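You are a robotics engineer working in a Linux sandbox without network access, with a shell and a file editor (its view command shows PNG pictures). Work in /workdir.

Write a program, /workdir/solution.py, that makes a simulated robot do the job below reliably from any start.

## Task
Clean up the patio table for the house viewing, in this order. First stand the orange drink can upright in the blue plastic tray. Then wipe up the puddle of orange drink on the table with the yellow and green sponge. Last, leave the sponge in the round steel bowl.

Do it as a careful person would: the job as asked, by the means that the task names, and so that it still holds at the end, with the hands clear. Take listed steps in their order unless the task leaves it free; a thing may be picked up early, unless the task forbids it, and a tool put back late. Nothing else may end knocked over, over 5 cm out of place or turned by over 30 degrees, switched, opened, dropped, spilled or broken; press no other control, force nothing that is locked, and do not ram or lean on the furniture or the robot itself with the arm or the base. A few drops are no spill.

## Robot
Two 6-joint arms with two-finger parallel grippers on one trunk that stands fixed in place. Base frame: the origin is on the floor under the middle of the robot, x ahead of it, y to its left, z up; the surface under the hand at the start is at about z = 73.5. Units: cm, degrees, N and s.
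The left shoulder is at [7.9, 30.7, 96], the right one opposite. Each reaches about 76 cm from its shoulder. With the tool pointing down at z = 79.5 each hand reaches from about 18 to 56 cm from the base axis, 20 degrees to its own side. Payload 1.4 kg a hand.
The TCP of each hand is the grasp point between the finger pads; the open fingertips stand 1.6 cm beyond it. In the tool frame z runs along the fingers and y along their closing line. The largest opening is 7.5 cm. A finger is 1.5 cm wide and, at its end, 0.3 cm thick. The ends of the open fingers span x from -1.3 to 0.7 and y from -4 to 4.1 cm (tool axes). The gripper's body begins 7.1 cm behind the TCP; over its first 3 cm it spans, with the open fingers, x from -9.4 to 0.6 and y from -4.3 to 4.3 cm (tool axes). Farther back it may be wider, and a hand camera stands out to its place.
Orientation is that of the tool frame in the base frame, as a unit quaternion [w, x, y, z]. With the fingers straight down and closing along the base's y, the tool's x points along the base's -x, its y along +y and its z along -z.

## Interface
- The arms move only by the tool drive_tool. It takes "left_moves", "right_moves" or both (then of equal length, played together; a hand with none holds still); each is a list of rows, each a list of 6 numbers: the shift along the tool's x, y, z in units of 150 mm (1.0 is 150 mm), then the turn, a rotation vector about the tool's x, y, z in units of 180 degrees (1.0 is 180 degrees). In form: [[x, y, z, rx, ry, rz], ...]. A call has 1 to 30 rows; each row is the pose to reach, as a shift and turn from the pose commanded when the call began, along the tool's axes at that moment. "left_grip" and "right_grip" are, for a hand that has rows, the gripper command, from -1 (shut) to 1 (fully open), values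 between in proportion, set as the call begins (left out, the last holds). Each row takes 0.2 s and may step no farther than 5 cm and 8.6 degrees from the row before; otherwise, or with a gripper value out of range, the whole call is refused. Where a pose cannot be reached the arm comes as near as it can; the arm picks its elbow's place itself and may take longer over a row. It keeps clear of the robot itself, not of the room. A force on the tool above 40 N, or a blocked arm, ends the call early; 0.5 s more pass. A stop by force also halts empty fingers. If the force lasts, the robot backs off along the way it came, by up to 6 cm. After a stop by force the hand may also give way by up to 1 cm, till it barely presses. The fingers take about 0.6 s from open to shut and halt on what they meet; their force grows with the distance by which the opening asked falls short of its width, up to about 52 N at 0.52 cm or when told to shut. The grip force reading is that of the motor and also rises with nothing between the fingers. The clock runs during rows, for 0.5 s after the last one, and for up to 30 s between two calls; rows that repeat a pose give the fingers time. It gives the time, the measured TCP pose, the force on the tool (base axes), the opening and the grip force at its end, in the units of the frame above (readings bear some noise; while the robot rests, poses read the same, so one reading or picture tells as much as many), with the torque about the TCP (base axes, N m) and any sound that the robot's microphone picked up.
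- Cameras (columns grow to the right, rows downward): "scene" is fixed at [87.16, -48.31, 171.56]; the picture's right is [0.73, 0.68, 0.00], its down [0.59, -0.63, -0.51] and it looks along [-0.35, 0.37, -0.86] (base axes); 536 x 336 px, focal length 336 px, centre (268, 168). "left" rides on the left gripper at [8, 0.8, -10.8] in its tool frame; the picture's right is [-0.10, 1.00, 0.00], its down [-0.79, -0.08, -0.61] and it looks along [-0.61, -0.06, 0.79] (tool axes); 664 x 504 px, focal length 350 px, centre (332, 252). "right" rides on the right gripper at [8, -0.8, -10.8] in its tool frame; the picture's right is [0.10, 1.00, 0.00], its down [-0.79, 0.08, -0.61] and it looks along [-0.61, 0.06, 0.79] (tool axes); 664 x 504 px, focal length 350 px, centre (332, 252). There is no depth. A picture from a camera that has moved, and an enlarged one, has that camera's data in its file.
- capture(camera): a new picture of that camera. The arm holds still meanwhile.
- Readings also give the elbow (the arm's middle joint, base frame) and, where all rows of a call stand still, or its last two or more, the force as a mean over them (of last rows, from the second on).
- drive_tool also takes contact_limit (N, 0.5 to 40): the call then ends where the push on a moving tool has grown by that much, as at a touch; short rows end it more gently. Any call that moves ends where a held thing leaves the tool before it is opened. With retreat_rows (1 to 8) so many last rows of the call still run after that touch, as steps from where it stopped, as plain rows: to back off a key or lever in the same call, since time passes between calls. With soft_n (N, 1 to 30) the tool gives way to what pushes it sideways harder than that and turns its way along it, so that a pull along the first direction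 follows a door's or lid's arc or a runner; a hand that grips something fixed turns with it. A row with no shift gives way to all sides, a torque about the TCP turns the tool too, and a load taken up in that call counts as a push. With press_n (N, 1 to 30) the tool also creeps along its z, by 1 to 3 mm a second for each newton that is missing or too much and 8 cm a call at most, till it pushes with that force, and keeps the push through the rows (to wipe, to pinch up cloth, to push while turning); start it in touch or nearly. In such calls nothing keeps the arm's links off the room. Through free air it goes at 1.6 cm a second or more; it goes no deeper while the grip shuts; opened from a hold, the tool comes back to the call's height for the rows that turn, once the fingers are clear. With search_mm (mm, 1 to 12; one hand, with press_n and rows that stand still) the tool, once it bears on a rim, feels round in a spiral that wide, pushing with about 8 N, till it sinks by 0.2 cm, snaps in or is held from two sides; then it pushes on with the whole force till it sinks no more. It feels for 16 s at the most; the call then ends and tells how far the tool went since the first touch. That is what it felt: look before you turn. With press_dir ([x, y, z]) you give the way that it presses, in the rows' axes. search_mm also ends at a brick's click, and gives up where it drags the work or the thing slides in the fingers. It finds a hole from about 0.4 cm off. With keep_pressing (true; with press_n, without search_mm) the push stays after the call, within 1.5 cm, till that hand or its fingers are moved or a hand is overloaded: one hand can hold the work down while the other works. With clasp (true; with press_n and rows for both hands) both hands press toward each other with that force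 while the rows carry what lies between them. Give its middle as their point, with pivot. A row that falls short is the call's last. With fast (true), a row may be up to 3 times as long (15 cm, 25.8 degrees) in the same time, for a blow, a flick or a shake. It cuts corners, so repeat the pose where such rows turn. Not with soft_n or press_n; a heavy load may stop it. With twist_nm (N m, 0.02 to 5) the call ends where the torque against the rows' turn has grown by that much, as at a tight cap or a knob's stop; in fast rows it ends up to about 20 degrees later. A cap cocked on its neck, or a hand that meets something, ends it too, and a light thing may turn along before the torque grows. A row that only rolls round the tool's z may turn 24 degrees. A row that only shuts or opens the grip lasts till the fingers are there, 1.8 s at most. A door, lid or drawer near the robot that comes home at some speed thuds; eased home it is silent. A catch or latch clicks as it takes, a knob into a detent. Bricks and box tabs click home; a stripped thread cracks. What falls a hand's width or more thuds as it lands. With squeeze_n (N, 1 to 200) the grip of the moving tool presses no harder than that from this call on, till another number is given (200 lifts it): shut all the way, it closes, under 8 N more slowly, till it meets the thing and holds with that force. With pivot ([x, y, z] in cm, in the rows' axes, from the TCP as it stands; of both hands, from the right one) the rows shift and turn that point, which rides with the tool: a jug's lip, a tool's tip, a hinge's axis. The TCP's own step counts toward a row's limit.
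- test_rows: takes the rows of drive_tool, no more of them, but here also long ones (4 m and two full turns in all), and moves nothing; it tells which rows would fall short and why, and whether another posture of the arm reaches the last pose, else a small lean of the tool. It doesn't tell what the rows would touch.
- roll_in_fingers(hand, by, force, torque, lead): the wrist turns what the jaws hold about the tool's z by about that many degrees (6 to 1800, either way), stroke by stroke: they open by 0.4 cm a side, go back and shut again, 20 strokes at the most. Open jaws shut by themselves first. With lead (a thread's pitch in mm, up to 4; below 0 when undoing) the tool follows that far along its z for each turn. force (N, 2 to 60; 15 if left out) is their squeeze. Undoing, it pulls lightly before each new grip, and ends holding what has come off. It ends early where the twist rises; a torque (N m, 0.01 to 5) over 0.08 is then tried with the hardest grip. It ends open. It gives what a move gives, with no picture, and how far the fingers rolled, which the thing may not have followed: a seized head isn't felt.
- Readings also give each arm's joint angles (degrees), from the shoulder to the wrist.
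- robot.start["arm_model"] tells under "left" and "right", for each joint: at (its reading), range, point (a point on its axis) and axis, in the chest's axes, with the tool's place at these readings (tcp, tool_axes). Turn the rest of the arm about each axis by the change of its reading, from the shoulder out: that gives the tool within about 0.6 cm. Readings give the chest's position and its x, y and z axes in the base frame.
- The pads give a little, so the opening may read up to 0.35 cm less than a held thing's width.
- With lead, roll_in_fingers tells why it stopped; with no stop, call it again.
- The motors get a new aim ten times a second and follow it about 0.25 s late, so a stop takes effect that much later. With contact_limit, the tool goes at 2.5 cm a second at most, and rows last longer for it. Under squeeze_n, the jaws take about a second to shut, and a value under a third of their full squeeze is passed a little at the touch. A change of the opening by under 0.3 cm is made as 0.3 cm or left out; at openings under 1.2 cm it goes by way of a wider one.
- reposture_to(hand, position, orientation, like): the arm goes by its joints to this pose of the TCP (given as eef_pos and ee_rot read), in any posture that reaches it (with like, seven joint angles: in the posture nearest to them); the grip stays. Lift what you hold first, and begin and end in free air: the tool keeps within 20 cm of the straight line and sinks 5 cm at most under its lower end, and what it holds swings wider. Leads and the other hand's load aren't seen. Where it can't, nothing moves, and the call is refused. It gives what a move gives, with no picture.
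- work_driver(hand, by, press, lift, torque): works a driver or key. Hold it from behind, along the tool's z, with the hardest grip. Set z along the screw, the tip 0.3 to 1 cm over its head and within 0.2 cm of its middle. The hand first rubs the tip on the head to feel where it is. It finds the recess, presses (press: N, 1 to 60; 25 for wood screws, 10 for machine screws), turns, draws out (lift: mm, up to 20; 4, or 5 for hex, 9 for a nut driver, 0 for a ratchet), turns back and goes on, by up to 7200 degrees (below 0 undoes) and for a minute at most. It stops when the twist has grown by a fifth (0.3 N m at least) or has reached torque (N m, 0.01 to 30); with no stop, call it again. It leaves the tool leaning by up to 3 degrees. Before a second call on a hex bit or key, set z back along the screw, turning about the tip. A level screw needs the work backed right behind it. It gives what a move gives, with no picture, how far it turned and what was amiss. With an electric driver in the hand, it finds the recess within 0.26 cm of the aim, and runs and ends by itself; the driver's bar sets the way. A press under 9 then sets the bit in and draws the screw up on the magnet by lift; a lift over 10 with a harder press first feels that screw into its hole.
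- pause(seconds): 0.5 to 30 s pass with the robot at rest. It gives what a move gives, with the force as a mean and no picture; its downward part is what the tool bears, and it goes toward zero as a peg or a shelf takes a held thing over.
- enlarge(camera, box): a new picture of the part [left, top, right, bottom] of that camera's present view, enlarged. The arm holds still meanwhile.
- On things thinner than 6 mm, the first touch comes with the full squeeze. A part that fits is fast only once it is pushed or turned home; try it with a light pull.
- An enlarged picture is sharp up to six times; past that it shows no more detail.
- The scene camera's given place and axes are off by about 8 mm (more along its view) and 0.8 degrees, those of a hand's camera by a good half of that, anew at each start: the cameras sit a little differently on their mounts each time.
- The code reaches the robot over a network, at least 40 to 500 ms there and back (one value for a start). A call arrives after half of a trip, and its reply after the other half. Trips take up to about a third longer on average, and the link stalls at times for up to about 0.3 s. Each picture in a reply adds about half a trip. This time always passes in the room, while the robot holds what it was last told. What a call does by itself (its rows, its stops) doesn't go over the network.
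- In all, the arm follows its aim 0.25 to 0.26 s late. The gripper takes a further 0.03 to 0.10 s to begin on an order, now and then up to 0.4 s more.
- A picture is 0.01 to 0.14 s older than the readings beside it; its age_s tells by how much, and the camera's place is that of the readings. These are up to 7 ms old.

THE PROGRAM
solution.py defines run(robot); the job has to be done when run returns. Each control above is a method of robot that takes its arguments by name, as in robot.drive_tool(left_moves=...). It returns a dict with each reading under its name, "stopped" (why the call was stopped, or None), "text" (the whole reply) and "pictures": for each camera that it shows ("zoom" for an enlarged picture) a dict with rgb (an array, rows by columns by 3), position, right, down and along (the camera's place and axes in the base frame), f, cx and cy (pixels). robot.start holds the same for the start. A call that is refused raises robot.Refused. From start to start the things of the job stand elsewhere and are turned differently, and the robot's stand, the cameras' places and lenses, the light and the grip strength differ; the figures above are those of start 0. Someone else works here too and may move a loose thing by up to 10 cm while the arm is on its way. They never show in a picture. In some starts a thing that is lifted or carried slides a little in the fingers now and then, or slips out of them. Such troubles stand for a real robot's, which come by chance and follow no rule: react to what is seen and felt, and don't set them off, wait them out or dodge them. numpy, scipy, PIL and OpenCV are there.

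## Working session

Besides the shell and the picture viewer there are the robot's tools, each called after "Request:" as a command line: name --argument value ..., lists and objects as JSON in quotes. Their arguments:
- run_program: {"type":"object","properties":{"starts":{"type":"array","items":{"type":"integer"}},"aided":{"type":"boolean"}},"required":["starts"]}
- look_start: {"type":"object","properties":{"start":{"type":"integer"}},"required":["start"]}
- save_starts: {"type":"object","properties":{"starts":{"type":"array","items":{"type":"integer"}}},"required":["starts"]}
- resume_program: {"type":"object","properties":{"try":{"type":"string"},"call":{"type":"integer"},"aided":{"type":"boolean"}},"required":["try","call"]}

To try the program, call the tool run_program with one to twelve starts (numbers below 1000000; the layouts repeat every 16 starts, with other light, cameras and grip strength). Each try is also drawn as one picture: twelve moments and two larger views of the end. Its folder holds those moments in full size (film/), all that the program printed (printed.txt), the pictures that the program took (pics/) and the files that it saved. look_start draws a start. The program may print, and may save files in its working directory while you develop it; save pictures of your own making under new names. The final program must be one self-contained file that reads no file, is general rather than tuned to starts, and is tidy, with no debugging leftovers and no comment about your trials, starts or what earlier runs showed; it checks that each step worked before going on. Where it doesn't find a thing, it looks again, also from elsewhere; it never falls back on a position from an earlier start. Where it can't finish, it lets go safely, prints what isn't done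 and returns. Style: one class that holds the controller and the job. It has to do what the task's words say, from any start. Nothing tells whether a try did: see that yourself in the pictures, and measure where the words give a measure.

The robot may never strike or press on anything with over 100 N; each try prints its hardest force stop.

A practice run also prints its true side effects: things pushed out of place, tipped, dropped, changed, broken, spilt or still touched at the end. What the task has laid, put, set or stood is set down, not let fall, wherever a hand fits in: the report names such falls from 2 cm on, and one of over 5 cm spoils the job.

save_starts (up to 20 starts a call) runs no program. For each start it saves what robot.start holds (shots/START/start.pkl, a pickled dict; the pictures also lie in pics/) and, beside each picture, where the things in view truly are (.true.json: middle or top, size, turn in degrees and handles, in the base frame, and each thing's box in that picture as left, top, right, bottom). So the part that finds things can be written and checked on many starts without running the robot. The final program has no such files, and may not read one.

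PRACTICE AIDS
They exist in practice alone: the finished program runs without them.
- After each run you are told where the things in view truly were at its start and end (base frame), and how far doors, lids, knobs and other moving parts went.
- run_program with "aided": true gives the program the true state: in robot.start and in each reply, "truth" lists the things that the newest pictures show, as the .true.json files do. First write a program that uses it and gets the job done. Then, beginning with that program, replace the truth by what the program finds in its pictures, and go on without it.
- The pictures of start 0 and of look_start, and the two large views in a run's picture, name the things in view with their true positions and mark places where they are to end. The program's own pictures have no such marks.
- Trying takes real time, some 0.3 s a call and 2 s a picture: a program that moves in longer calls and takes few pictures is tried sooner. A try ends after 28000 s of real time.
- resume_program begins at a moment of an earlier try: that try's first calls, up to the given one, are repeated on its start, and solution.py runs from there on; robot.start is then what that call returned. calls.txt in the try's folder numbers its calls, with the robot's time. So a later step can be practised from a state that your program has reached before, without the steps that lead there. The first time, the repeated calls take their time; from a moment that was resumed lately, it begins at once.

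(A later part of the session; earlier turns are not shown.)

```bash
cd /workdir && wc -l src/head.py src/job.py dev/*.py && cat src/head.py
```

```text
   472 src/head.py
   710 src/job.py
    77 dev/base.py
    18 dev/col.py
    64 dev/debug.py
    15 dev/delta.py
    21 dev/err0.py
    37 dev/fing.py
    12 dev/fing2.py
    19 dev/fing3.py
    28 dev/kin0.py
    13 dev/lens.py
    27 dev/lens2.py
    12 dev/mont.py
    35 dev/plan.py
  1182 dev/prog.py
    16 dev/rect.py
    27 dev/show.py
    62 dev/tv.py
    11 dev/tv2.py
   124 dev/v1.py
  2982 total
"""Clear the patio table: the can into the tray, the puddle wiped up, the sponge into the bowl.

Things are found by fitting their outlines to the pictures. One Kalman filter holds their places together with the
errors of the cameras and of the hands' pose readings, so the hands are steered by where they truly are.
Units are cm, degrees and N, in the base frame.
"""
import itertools
import math
from types import SimpleNamespace

import cv2
import numpy as np
from scipy.spatial import cKDTree
from scipy.spatial.transform import Rotation

TABLE = 73.5
UP = np.array([0.0, 0.0, 1.0])


# ---------------------------------------------------------------- geometry

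def turn(degrees):
    return Rotation.from_rotvec(np.radians(degrees)).as_matrix()


def turn_between(first, second):
    """The rotation vector, in the first frame's axes, that leads from it to the second."""
    return np.degrees(Rotation.from_matrix(first.T @ second).as_rotvec())


def heading(degrees):
    return np.array([math.cos(math.radians(degrees)), math.sin(math.radians(degrees)), 0.0])


def ramp(values, low, high):
    return np.clip((values - low) / (high - low), 0, 1)


def ring(radius, z, count=36):
    angle = np.linspace(0, 2 * np.pi, count, endpoint=False)
    return np.c_[radius * np.cos(angle), radius * np.sin(angle), np.full(count, z)]


def lathed(*profile):
    return np.vstack([ring(radius, z) for radius, z in profile])


def slab(length, width, corner, z):
    angle = np.radians([quarter + step for quarter in (0, 90, 180, 270) for step in (0.1, 22, 45, 68, 89.9)])
    rim = np.c_[np.cos(angle), np.sin(angle)]
    return np.c_[np.sign(rim) * [length / 2 - corner, width / 2 - corner] + corner * rim, np.full(len(angle), z)]


def placed(points, pose):
    """The points of a thing that stands on the table at pose (x, y, yaw), in the base frame."""
    return points @ np.array([heading(pose[2]), heading(pose[2] + 90), UP]) + [pose[0], pose[1], TABLE]


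def hull_of(points):
    return points[cv2.convexHull(points.astype(np.float32), returnPoints=False)[:, 0]]


def area(polygon):
    return cv2.contourArea(polygon.astype(np.float32))


def outside(hull, points):
    """How far points lie outside a convex polygon; negative inside."""
    edge = np.roll(hull, -1, 0) - hull
    normal = np.c_[edge[:, 1], -edge[:, 0]] / (np.hypot(*edge.T)[:, None] + 1e-9)
    return (points @ normal.T - (normal * hull).sum(1)).max(-1)


# Each thing's convex body and, for the round ones, the ring that shows as an inner edge.
SHAPES = {
    "tray": [np.vstack([slab(22, 16, 2, 5.5), slab(22, 16, 2, 5.2), slab(18.8, 12.8, 1.5, 0.2)])],
    "sponge": [np.vstack([slab(9.1, 6.1, 0.7, 3.15), slab(9.1, 6.1, 0.7, 0.1)])],
    "can": [lathed((2.7, 0.1), (3.3, 0.9), (3.3, 9.9), (2.7, 11.45)), lathed((2.7, 11.45), (2.7, 11.1))],
    "bowl": [lathed((9.5, 0.1), (9.0, 2.0), (7.8, 5.5)), lathed((7.6, 5.5))],
}
TRAY_FLOOR, BOWL_FLOOR, CAN_WEIGHT = 0.4, 0.7, 3.5


# ---------------------------------------------------------------- the arms

BASES = {"left": np.array([6.0, 30.0, 96.0]), "right": np.array([6.0, -30.0, 96.0])}
UPPER_ARM, FOREARM, ELBOW_STEP, WRIST_LINK = 26.4, 24.5, 6.0, 7.4
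HAND_ROOT = np.array([-4.4, 0.0, -16.63])
JOINT_LIMITS = np.array([[-100, -80, 30, -87.5, -87, -117], [100, 100, 172, 87.5, 87, 117]])
JOINT_RESERVE = np.array([5, 5, 4, 3, 10, 10])
STIFFNESS = np.array([80, 80, 80, 10.5, 10.5, 10.5])  # N m per radian
FRICTION = np.array([0.15, 0.7, 0.8, 0.55, 0.2, 0.15])  # degrees by which a moving joint trails its command
FINGER = np.array([[0.7, 5.16, -2.73], [0.7, 4.7, -1.61], [0.7, 4.46, -0.97], [0.7, 4.32, -0.26], [0.7, 3.98, 1.72],
                   [0.59, 3.75, 1.85], [-0.54, 3.75, 1.66], [-1.12, 3.75, 1.26], [-2.35, 3.75, -0.45]])
# Balls (x, y, z, radius) in tool axes: the fingers, then the gripper's body and the camera on its stalk.
FINGER_BALLS = np.array([[x, side * y, z, radius] for side in (-1, 1) for x, y, z, radius in (
    (-0.2, 3.9, 1.0, 0.7), (-0.8, 4.1, -1.8, 1.2), (-1.5, 4.5, -5.0, 1.9))])
BODY_BALLS = np.array([[-2, 3.2, -8.5, 2.8], [-2, -3.2, -8.5, 2.8], [-7, 3.2, -8.5, 2.8], [-7, -3.2, -8.5, 2.8],
                       [-4.4, 0, -14, 4.0], [4.5, 0, -11.5, 1.5], [8, 0, -10.8, 2.0]])


def tool_axes(yaw, pitch, roll=0.0):
    """The tool pointing down, tipped outward by pitch toward yaw, then rolled about its fingers."""
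    return turn([0, 0, yaw]) @ turn([0, 180 - pitch, 0]) @ turn([0, 0, roll])


def bearing(hand, point):
    return math.degrees(math.atan2(point[1] - BASES[hand][1], point[0] - BASES[hand][0]))


def joints(hand, tcp, rot):
    """The six joint angles for a tool pose; beyond its reach the arm is stretched straight."""
    root = tcp + rot @ HAND_ROOT
    swing = bearing(hand, root)
    out, side, root = heading(swing), heading(swing + 90), root - BASES[hand]
    pitch = math.atan2(rot[:, 2] @ out, -rot[2, 2])
    across, up = root @ out - WRIST_LINK * math.sin(pitch) - 2, root[2] + WRIST_LINK * math.cos(pitch)
    lower = math.hypot(FOREARM, ELBOW_STEP)
    bend = math.acos(min(1, (across ** 2 + up ** 2 - UPPER_ARM ** 2 - lower ** 2) / (2 * UPPER_ARM * lower)))
    shoulder = math.atan2(across, up) - math.atan2(lower * math.sin(bend), UPPER_ARM + lower * math.cos(bend))
    elbow = bend + math.atan2(ELBOW_STEP, FOREARM)
    back = -math.cos(pitch) * out - math.sin(pitch) * UP
    roll = math.atan2(-back @ rot[:, 1], back @ rot[:, 0])
    sway = math.asin(rot[:, 2] @ side)
    return np.r_[swing, np.degrees([shoulder, elbow, math.pi - pitch - shoulder - elbow, sway, roll])]


def arm_pose(hand, angles):
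    """The TCP, the tool's axes, and the places of shoulder, elbow, wrist and hand root for six joint angles."""
    out, side = heading(angles[0]), heading(angles[0] + 90)

    def leaning(degrees):
        return math.sin(math.radians(degrees)) * out + math.cos(math.radians(degrees)) * UP

    upper, lower, link = np.cumsum(angles[1:4])
    shoulder = BASES[hand] + 2 * out
    elbow = shoulder + UPPER_ARM * leaning(upper)
    wrist = elbow + FOREARM * leaning(lower) + ELBOW_STEP * leaning(lower - 90)
    root = wrist + WRIST_LINK * leaning(link)
    rot = np.c_[leaning(link + 90), side, leaning(link)] @ turn([-angles[4], 0, 0]) @ turn([0, 0, angles[5]])
    return root - rot @ HAND_ROOT, rot, np.array([shoulder, elbow, wrist, root])


def flex(hand, angles, force):
    """How far each soft joint has to be commanded beyond its place for the TCP to exert a force."""
    if not np.any(force):
        return 0
    tcp = arm_pose(hand, angles)[0]
    levers = np.array([arm_pose(hand, angles + step)[0] - tcp for step in np.eye(6)]) / math.radians(1) / 100
    return np.degrees(levers @ force / STIFFNESS)


def eased(distance, degrees, pace):
    """Fractions of a move, one a row, that start and end gently."""
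    count = math.ceil(1.3 * max(distance / pace, degrees / (2.2 * pace), 0.01))
    even = np.arange(1, count + 1) / count
    return (even + (1 - np.cos(np.pi * even)) / 2) / 2


# ---------------------------------------------------------------- pictures

# The filter's state: (x, y, yaw) of each thing, and (turn, shift, zoom %, barrel %) of each camera.
SLOTS = {name: np.arange(start, start + size) for name, start, size in (
    ("tray", 0, 3), ("sponge", 3, 3), ("can", 6, 3), ("bowl", 9, 3), ("scene", 12, 8), ("left", 20, 8), ("right", 28, 8))}
FIRST_SPREAD = np.array([15, 15, 40] * 4 + [0.6] * 3 + [0.7] * 3 + [1.5, 4] + [2.2, 2.8, 4, 0.5, 0.5, 0.5, 2.5, 4] * 2)
POSTURE_SPREAD = np.array([0.6, 0.6, 0.6, 0.25, 0.25, 0.25, 0, 0])


def make_view(picture, camera):
    rgb = np.asarray(picture["rgb"])
    u, _, vt = np.linalg.svd(np.array([picture["right"], picture["down"], picture["along"]], float))
    origin = np.array(picture["position"], float)
    smooth = cv2.GaussianBlur(rgb.astype(np.float32) / 255, (0, 0), 0.7)
    return SimpleNamespace(camera=camera, hsv=cv2.cvtColor(smooth, cv2.COLOR_RGB2HSV), log=np.log(smooth + 0.04),
                           hidden=np.zeros(rgb.shape[:2], np.uint8), origin=origin, axes=u @ vt, pivot=origin,
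                           frame=np.eye(3), f=picture["f"], barrel=0.0, centre=np.array([picture["cx"], picture["cy"]]))


def corrected(view, state):
    """The view as it truly is. A hand's camera keeps its own fingers in place whatever its zoom."""
    error = state[SLOTS[view.camera]]
    rot = view.frame @ turn(error[:3]) @ view.frame.T
    arm = view.origin - view.pivot
    arm = arm + error[6] / 100 * (arm @ view.axes[2]) * view.axes[2]
    return SimpleNamespace(**{**vars(view), "axes": view.axes @ rot.T, "f": view.f * (1 + error[6] / 100),
                              "origin": view.pivot + rot @ arm + view.frame @ error[3:6], "barrel": error[7] / 100})


def project(view, points):
    local = (points - view.origin) @ view.axes.T
    flat = local[..., :2] / np.maximum(local[..., 2:], 1.0)
    return view.centre + view.f * flat * (1 - view.barrel * np.minimum(flat[..., :1] ** 2 + flat[..., 1:] ** 2, 1.5))


def on_plane(view, pixels, z):
    flat = (pixels - view.centre) / view.f
    rays = np.c_[flat * (1 + view.barrel * (flat ** 2).sum(1, keepdims=True)), np.ones(len(pixels))] @ view.axes
    return view.origin + rays * ((z - view.origin[2]) / np.minimum(rays[:, 2:], -1e-3))


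def sample(image, pixels):
    column = np.clip(pixels[..., 0], 0, image.shape[1] - 1).astype(int)
    row = np.clip(pixels[..., 1], 0, image.shape[0] - 1).astype(int)
    return image[row, column]


def colours(view, pixels):
    return cv2.remap(view.log, (pixels - 0.5).astype(np.float32), None, cv2.INTER_LINEAR)


def visible(view, pixels):
    return (pixels > 0).all(-1) & (pixels < view.hidden.shape[::-1]).all(-1) & (sample(view.hidden, pixels) == 0)


def in_range(view, points):
    """Points before the robot that the view sees closely or steeply enough to measure."""
    away = np.linalg.norm((points - view.origin)[..., :2], axis=-1)
    steep = view.origin[2] - TABLE > (0.2 if view.camera == "scene" else 0.4) * away
    return (steep | (away < 32)) & (points[..., 0] > 15) & (points[..., 0] < 105) & (abs(points[..., 1]) < 70)


def stencil(view, pixels, margin=0):
    image = np.zeros_like(view.hidden)
    hull = np.clip(hull_of(pixels), -9999, 9999).astype(np.int32)
    cv2.fillPoly(image, [hull], 1)
    if margin:
        cv2.polylines(image, [hull], True, 1, 2 * margin)
    return image


def mount_offset(view):
    """The shift of a hand's camera, in tool axes, that brings the open fingers' outline onto its picture."""
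    camera = SimpleNamespace(**{**vars(view), "origin": view.frame.T @ (view.origin - view.pivot), "axes": view.axes @ view.frame})
    points, normals = [], []
    for side in (-1, 1):
        line = FINGER * [1, side, 1]
        for a, b in zip(line, line[1:]):
            du, dv = project(camera, b) - project(camera, a)
            length = math.hypot(du, dv)
            count = int(length / 4) + 2
            points += [a + (b - a) * (i + 0.5) / count for i in range(count)]
            normals += [(-side * dv / length, side * du / length)] * count
    grey = cv2.GaussianBlur(view.log.mean(2), (0, 0), 0.7)
    slope = np.dstack([cv2.Sobel(grey, -1, 1, 0), cv2.Sobel(grey, -1, 0, 1)]) / 8
    slope /= np.linalg.norm(slope, axis=2, keepdims=True) + 0.03
    best = np.zeros(3)
    for across, ahead, counts in ((1.5, 2.0, (43, 17)), (0.1, 0.3, (9, 9))):
        lateral, depth = np.linspace(-across, across, counts[0]), np.linspace(-ahead, ahead, counts[1])
        shifts = best + np.stack(np.meshgrid(lateral, lateral, depth), -1).reshape(-1, 3) @ camera.axes
        best = shifts[(sample(slope, project(camera, np.array(points) - shifts[:, None])) * normals).sum((1, 2)).argmax()]
    return best


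def gripper_parts(width):
    """Convex pieces of the gripper as its own camera sees it, in tool axes."""
    parts = [np.array([[x, y, z] for y in (-6.2, 6.2) for x, z in ((0.7, -6), (0.7, -9), (-9, -6))])]
    root = np.vstack([FINGER[[0, 2, 8]], [[0.7, 6.2, -4.7], [0.7, 6.2, -6.6], [-7, 3.75, -6.6]]])
    for side in (-1, 1):
        parts += [(part + [0, (width - 7.5) / 2, 0]) * [1, side, 1] for part in (FINGER[2:], root)]
    return parts


def outline_of(view, kind, part, state):
    return hull_of(project(corrected(view, state), placed(SHAPES[kind][part], state[SLOTS[kind]])))


def misfit(view, kind, part, points, state):
    """Distances of edge points from the outline of a thing's part, in units of their expected scatter."""
    scatter = math.hypot(0.7, 0.08 * view.f / np.linalg.norm(view.origin - placed(4 * UP, state[SLOTS[kind]])))
    return outside(outline_of(view, kind, part, state), points) / scatter


def adjust(mean, cov, view, edges, start=None, softnesses=(20, 10, 5, 3, 2, 1.5, 1.5)):
    """Iterated, outlier-tolerant Kalman update from the edges (kind, part, points) found in one view."""
    prior, state = np.linalg.inv(cov), np.array(mean if start is None else start)
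    for softness in softnesses:
        info, slope = prior.copy(), prior @ (state - mean)
        for kind, part, points in edges:
            error = misfit(view, kind, part, points, state)
            jacobian = np.zeros((len(error), len(state)))
            for index in (*SLOTS[kind], *SLOTS[view.camera]):
                nudged = state.copy()
                nudged[index] += 0.02
                jacobian[:, index] = (misfit(view, kind, part, points, nudged) - error) / 0.02
            weight = min(0.25, 10 / len(error)) / (1 + (error / softness) ** 2)
            info += jacobian.T @ (jacobian * weight[:, None])
            slope += jacobian.T @ (weight * error)
        state -= np.linalg.solve(info, slope)
    return state, np.linalg.inv(info)


def loosened(mean, cov, kind, pose):
    """The estimate with all knowledge of one thing dropped, starting afresh from pose."""
    mean, cov, slot = mean.copy(), cov.copy(), SLOTS[kind]
    mean[slot], cov[slot], cov[:, slot] = pose, 0, 0
    cov[slot, slot] = FIRST_SPREAD[slot] ** 2
    return mean, cov


def colour_mask(view, kind, strict=False):
    hue, sat, val = view.hsv.transpose(2, 0, 1)
    if kind == "tray":
        mask = (hue > 212) & (hue < 250) & (sat > 0.35 + 0.15 * strict)
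    else:
        mask = (hue > 43) & (hue < 170) & (sat > np.where(hue > 92, 0.22, 0.39) + 0.07 * strict)
    return cv2.morphologyEx((mask & (val > 0.1)) * (1 - view.hidden), cv2.MORPH_CLOSE, np.ones((3, 3)))


def box_sightings(view, kind, mean, cov, region):
    """Fits of the tray or the sponge to the convex outlines of the blobs of its colour."""
    seen, body = corrected(view, mean), SHAPES[kind][0]
    blind = cv2.dilate(view.hidden, np.ones((5, 5)))
    blind[:3] = blind[-3:] = blind[:, :3] = blind[:, -3:] = 1
    for strict in (False, True):
        for contour in cv2.findContours(colour_mask(view, kind, strict), cv2.RETR_EXTERNAL, cv2.CHAIN_APPROX_NONE)[0]:
            if area(contour) < 40:
                continue
            border = contour[:, 0] + 0.5
            border += 0.3 * np.sign(border - border.mean(0))
            hull = hull_of(border)
            middle = on_plane(seen, border.mean(0)[None], TABLE + body[:, 2].mean())[0]
            size = area(hull) / (area(hull_of(project(seen, placed(body, middle)))) + 1)
            points = border[(outside(hull, border) > -1.5) & (sample(blind, border) == 0)]
            if not (in_range(seen, middle) and region(middle) and 0.2 < size < 3 and len(points) >= 15):
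                continue
            edges = [(kind, 0, points[::max(1, len(points) // 50)])]
            flat = on_plane(seen, hull, TABLE + body[:, 2].max())[:, :2].astype(np.float32)
            for yaw in cv2.minAreaRect(flat)[2] + np.arange(0, 180, 45):
                state, spread = adjust(*loosened(mean, cov, kind, [*middle[:2], yaw]), view, edges)
                expected, covered = (stencil(view, shape) > view.hidden for shape in (outline_of(view, kind, 0, state), hull))
                yield (expected & covered).sum() / max(1, (expected | covered).sum()) - 0.1, state, spread, edges


def likeness(view, kind, feet):
    """How well the picture shows the can or the bowl standing on each of these points; about 1 for a match."""
    toward = (view.origin - feet) * [1, 1, 0]
    toward /= np.linalg.norm(toward, axis=1, keepdims=True) + 1e-6

    def spots(radius, angles, heights):
        angle, z = (grid.ravel()[:, None] for grid in np.meshgrid(np.radians(angles), heights))
        around = np.cos(angle) * toward[:, None] + np.sin(angle) * np.cross(UP, toward)[:, None]
        return project(view, feet[:, None] + radius * around + z * UP)

    def mean(values, pixels, unseen):
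        return np.where(visible(view, pixels), values, unseen).mean(1)

    def contrast(inner, outer):
        step = np.linalg.norm(sample(view.log, inner) - sample(view.log, outer), axis=2)
        return mean(ramp(step, 0.08, 0.45), outer, 0.35)

    def orange(pixels, unseen):
        hue, sat, val = np.moveaxis(sample(view.hsv, pixels), 2, 0)
        return mean(ramp(sat, 0.3, 0.6) * ramp(hue, 12, 18) * ramp(hue, 52, 44) * (val > 0.12), pixels, unseen)

    def blueness(pixels):
        return sample(view.log[..., 2], pixels) - sample(view.log[..., 1], pixels)

    if kind == "can":
        sides, heights = (-90, 90), np.linspace(1.5, 9.5, 7)
        shoulder = orange(spots(3.2, np.linspace(-75, 75, 11), [10.1]), 0.3)
        body = orange(spots(3.3, np.linspace(-70, 70, 7), [1, 3, 5, 7]), 0.2)
        flanks = orange(spots(4.1, sides, np.linspace(1.5, 11.5, 6)), 0)
        lid = orange(spots(1.6, np.arange(0, 360, 45), [11.7]), 0) * (view.origin[2] > TABLE + 14)
        outline = contrast(spots(2.9, sides, heights), spots(3.9, sides, heights))
        return 0.5 * shoulder + 0.2 * body + 0.45 * outline - 0.5 * flanks - 0.5 * lid
    circle, front = np.arange(0, 360, 15), np.linspace(-90, 90, 11)
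    inside = np.hstack([spots(3, circle[::4], [5.5]), spots(6, circle[::2], [5.5]), spots(8.6, front, [3.5])])
    around = np.hstack([spots(11, front, [0]), spots(9.8, front + 180, [5.5])])
    steel = mean(ramp(blueness(inside) - np.percentile(blueness(around), 35, axis=1)[:, None], 0, 0.1), inside, 0.3)
    bare = mean(ramp(np.median(blueness(inside), axis=1)[:, None] - blueness(around), 0, 0.1), around, 0.3)
    coloured = mean(ramp(sample(view.hsv[..., 1], inside), 0.28, 0.4), inside, 0.05)
    return 0.35 * steel + 0.35 * bare + 0.45 * contrast(spots(6.9, circle, [5.5]), spots(8.5, circle, [5.5])) - coloured


def along(outline):
    """Evenly spaced points of a convex outline, and their normals."""
    closed = np.vstack([outline, outline[:1]])
    length = np.r_[0, np.cumsum(np.hypot(*np.diff(closed, axis=0).T))]
    marks = np.linspace(0, length[-1], 60, endpoint=False)
    points = np.c_[np.interp(marks, length, closed[:, 0]), np.interp(marks, length, closed[:, 1])]
    normal = (np.roll(points, -1, 0) - np.roll(points, 1, 0))[:, ::-1] * [1, -1]
    return points[:, None], (normal / (np.linalg.norm(normal, axis=1, keepdims=True) + 1e-9))[:, None]


def snapped(view, outline, reach):
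    """The strongest colour edges within reach pixels of an outline."""
    points, normal = along(outline)
    steps = np.arange(-reach, reach + 0.01, 0.5)
    lines = points + steps[:, None] * normal
    strength = np.linalg.norm(colours(view, lines + normal) - colours(view, lines - normal), axis=2)
    pick = np.arange(len(lines)), (strength / (strength + 0.25) * (1 - 0.3 * (steps / reach) ** 2)).argmax(1)
    return lines[pick][visible(view, lines).all(1) & (strength[pick] > 0.07)]


def crispness(view, outline, reach):
    """The share of an outline along which the picture has an edge that runs the same way."""
    points, normal = along(outline)
    lines = points + np.linspace(-reach, reach, 5)[:, None] * normal
    across, lengthwise = (np.linalg.norm(colours(view, lines + step) - colours(view, lines - step), axis=2).mean(1)
                          for step in (normal, normal[..., ::-1] * [1, -1]))
    return np.where(visible(view, points[:, 0]), ramp(across / (lengthwise + 0.015), 1.2, 3), 0.4).mean()


def round_sightings(view, kind, mean, cov, region):
    """Fits of the can or the bowl to the edges near the places that look most like it."""
    seen, parts = corrected(view, mean), range(len(SHAPES[kind]))
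    feet = np.stack(np.meshgrid(np.arange(15, 105.0), np.arange(-70, 70.0), TABLE), -1).reshape(-1, 3)
    feet = feet[region(feet) & in_range(seen, feet) & visible(seen, project(seen, feet + 6 * UP))]
    if not len(feet):
        return
    feet = np.vstack([feet + lift * UP for lift in ([0] if view.camera == "scene" else [-1.6, -0.8, 0, 0.8, 1.6])])
    scores = likeness(seen, kind, feet)
    floor = max(0.45, scores.max() - 0.2)
    for _ in range(5):
        if scores.max() < floor:
            return
        foot = feet[scores.argmax()]
        scores[np.linalg.norm(feet - foot, axis=1) < 3] = 0
        near = foot + np.stack(np.meshgrid(*[np.linspace(-0.75, 0.75, 7)] * 3), -1).reshape(-1, 3)
        foot = near[likeness(seen, kind, near).argmax()]
        prior = loosened(mean, cov, kind, [*foot[:2], 0])
        state = prior[0].copy()
        state[SLOTS[view.camera][3:6]] -= (foot[2] - TABLE) * view.frame[2]
        scale = view.f / np.linalg.norm(seen.origin - foot - 5 * UP)
        for reach in (0.7, 0.5, 0.3, 0.3):
            found = [snapped(view, outline_of(view, kind, part, state), max(2, round(reach * scale))) for part in parts]
            edges = [(kind, part, found[part]) for part in parts if len(found[part]) >= 8]
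            state, spread = adjust(*prior, view, edges, state, (4, 1.5))
        if edges:
            crisp = np.mean([crispness(view, outline_of(view, kind, part, state), 1 + 0.1 * scale) for part in parts])
            alike = likeness(corrected(view, state), kind, placed(np.zeros((1, 3)), state[SLOTS[kind]]))[0]
            yield 0.5 * alike + 0.6 * crisp, state, spread, edges


def sighting(view, kind, mean, cov, known):
    """The best convincing match for a thing in one view, or None. It takes more to believe in a new place."""
    slot, camera, best = SLOTS[kind], SLOTS[view.camera], None
    boxy = len(SHAPES[kind]) == 1

    def region(points):
        return np.linalg.norm(points[..., :2] - mean[slot][:2], axis=-1) < (17 if known else np.inf)

    for match, state, spread, edges in (box_sightings if boxy else round_sightings)(view, kind, mean, cov, region):
        agree = (abs(np.concatenate([misfit(view, *edge, state) for edge in edges])) < 1.5).mean()
        strain = (state - mean)[camera] @ np.linalg.solve(cov[np.ix_(camera, camera)], (state - mean)[camera])
        outline = outline_of(view, kind, 0, state)
        shown = (stencil(view, outline) > view.hidden).sum() / (area(outline) + 1)
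        change = (state - mean)[slot]
        change[2] = ((change[2] + 90) % 180 - 90) * boxy
        slack = 0.3 + 0.01 * np.linalg.norm(view.origin - placed(UP, state[slot]))
        doubt = (cov + spread)[np.ix_(slot, slot)] + np.diag([slack, slack, 4]) ** 2
        moved = not known or change @ np.linalg.solve(doubt, change) > 10
        score = match + 0.4 * agree - 0.01 * strain - 0.15 * moved
        view.notes.append(f"{kind} m{match:.2f} a{agree:.2f} st{strain:.1f} sh{shown:.2f} mv{int(moved)} sc{score:.2f} {state[slot].round(1)}")  # DEBUG
        if score > 0.88 and shown > (0.6 if moved else 0.25) and (best is None or score > best.score):
            state[slot] = mean[slot] + change
            best = SimpleNamespace(score=score, state=state, edges=edges, moved=moved)
    return best


def wet_patches(view, middle, reach):
    """The orange patches on a square of the table, each as an array of points, and the share of it in sight."""
    cells = np.stack(np.meshgrid(*(centre + np.arange(-reach, reach, 0.25) for centre in middle[:2]), TABLE), -1)[:, :, 0]
    pixels = project(view, cells)
    shown = visible(view, pixels) & in_range(view, cells)
    if shown.sum() < 500:
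        return [], cells[shown]
    colour = colours(view, pixels)
    red, green, blue = np.moveaxis(colour - np.median(colour[shown], axis=0), 2, 0)
    wet = shown & (red - green > 0.1) & (green - blue > 0.03) & (red > 0.1) & (sample(view.hsv[..., 0], pixels) > 17)
    count, labels, stats, _ = cv2.connectedComponentsWithStats(cv2.morphologyEx(wet.astype(np.uint8), cv2.MORPH_OPEN, np.ones((2, 2))))
    return [cells[labels == label] for label in range(1, count) if stats[label, cv2.CC_STAT_AREA] >= 5], cells[shown]
```

```bash
cd /workdir && cat dev/build.sh dev/debug.py
```

```text
#!/bin/bash
cd /workdir
if [ "$1" = debug ]; then cat src/head.py src/job.py dev/debug.py > solution.py; else cat src/head.py src/job.py | grep -v '# DEBUG' > solution.py; fi
cat src/head.py src/job.py > dev/prog.py
python -c "import ast;ast.parse(open('solution.py').read())"


# ======== development wrapper ========
import sys, pickle, time, traceback
np.set_printoptions(precision=1, suppress=True, linewidth=220)
_NAMES = {'drink can': 'can', 'blue plastic tray': 'tray', 'sponge': 'sponge', 'dog bowl': 'bowl'}
class _Spy:
    def __init__(s, r): s.r = r; s.start = r.start; s.Refused = r.Refused; s.log = [('start', {}, r.start)]; s.truth = {}; s.n = 0; s.upd(r.start)
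    def upd(s, o):
        for t in o.get('truth', []):
            k = _NAMES.get(t['name'])
            if k:
                yaw = t.get('yaw', 0)
                if 'corners' in t:
                    c = np.array(t['corners'])[:, :2]; a, b = c[1] - c[0], c[2] - c[1]; d = a if np.linalg.norm(a) > np.linalg.norm(b) else b; yaw = np.degrees(np.arctan2(d[1], d[0]))
                new = np.array([*t['centre'][:2], yaw, t['centre'][2], t.get('tilt', 0)])
                s.truth[k] = new
    def __getattr__(s, name):
        def f(**k):
            s.n += 1; o = getattr(s.r, name)(**k); s.upd(o)
            s.log.append((name, k, {a: b for a, b in o.items() if a != 'pictures'}))
            for c, p in o.get('pictures', {}).items(): s.last_pic = p
            ex = [l for l in o['text'].split('\n') if name not in ('capture', 'enlarge') and not l.startswith(('t:', 'left_', 'right_', 'chest', 'left joints', 'right joints'))]
            if ex: print('      !!', s.n, ex)
            return o
        return f
class _Dbg(TableClearer):
    def send(s, hand, poses, **k):
        try: super().send(hand, poses, **k)
        finally:
            o = s.reading; a = s.arms[hand]; m = s.measured(hand); g = arm_pose(hand, a.aim)
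            who = '/'.join(f.name for f in traceback.extract_stack()[-6:-1] if f.name not in ('follow', 'send', 'attempt', 'run', '<lambda>'))[-48:]
            tr = s.robot.truth.get(a.held.kind) if a.held else None
            print(f'{s.robot.n:3d} t{o["t"]:.0f} {hand[0]} {who}', 'at', s.tool(hand)[0], 'err', m[0] - g[0], 'dq', joints(hand, *m) - a.aim, 'g', o[hand + '_grip_width'], o[hand + '_grasp_force'], 'Fz', o[hand + '_ft_force'][2], *(('held', tr[[0, 1, 3]] - s.tool(hand)[0], tr[4]) if tr is not None else ()))
    def look(s, camera, *a, **k):
        before = (s.state.copy(), s.cov.copy(), set(s.known)); t = time.process_time()
        v = super().look(camera, *a, **k)
        print(f'{s.robot.n:3d} LOOK {camera} {time.process_time()-t:.1f}s', *[f'{k}:{s.place(k)}' + (f'e{(s.place(k) - s.robot.truth[k][:3])[:2]}' if k in s.robot.truth else '') for k in sorted(v.found)], 'cam', s.state[SLOTS[camera]])
        best = {}
        for n in v.notes:
            k = n.split()[0]; sc = float(n.split('sc')[1].split()[0])
            if k not in best or sc > best[k][0]: best[k] = sc, n
        print('        ', ' | '.join(b[1] for b in best.values()))
        im = np.ascontiguousarray(np.asarray(s.robot.last_pic['rgb'])).copy(); raw = cv2.imencode('.png', im)[1]
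        im[(cv2.morphologyEx(v.hidden, cv2.MORPH_GRADIENT, np.ones((2, 2))) > 0)] = (255, 0, 0)
        for k in s.known:
            for part in range(len(SHAPES[k])): cv2.polylines(im, [np.clip(outline_of(v, k, part, s.state), -9999, 9999).astype(np.int32)], True, (0, 255, 0) if k in v.found else (255, 0, 255), 1)
        cv2.imwrite(f'v{s.robot.n:03d}_{camera}.jpg', im[..., ::-1])
        s.views.append(dict(n=s.robot.n, raw=raw, before=before, after=(s.state.copy(), set(s.known)), truth=dict(s.robot.truth), hidden=cv2.imencode('.png', v.hidden)[1], puddle=s.puddle, meta={a: b for a, b in vars(v).items() if a not in ('hsv', 'log', 'hidden')}))
        return v
    def wet_spots(s, view, middle, reach):
        r = super().wet_spots(view, middle, reach); print('      WET', [(round(len(p) / 16, 1), p.mean(0)[:2]) for p in r[0]][:8]); return r
def _wrap(name):
    def f(s, *a, **k):
        t = time.process_time(); r = getattr(TableClearer, name)(s, *a, **k); print('   PLAN', name, r, f'{time.process_time()-t:.1f}s'); return r
    setattr(_Dbg, name, f)
for _n in ('plan_can', 'plan_sponge', 'set_down'): _wrap(_n)
def run(robot):
    out = sys.stdout; sys.stdout = open('out.txt', 'w', buffering=1); spy = _Spy(robot); job = _Dbg(spy); job.views = []
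    try: job.run()
    except Exception: traceback.print_exc(file=sys.stdout)
    finally:
        pickle.dump(dict(log=spy.log[1:], views=job.views), open('log.pkl', 'wb')); sys.stdout.close(); sys.stdout = out
        print(''.join(l for l in open('out.txt') if l[0] not in ' 0123456789')[-500:], end='')
```

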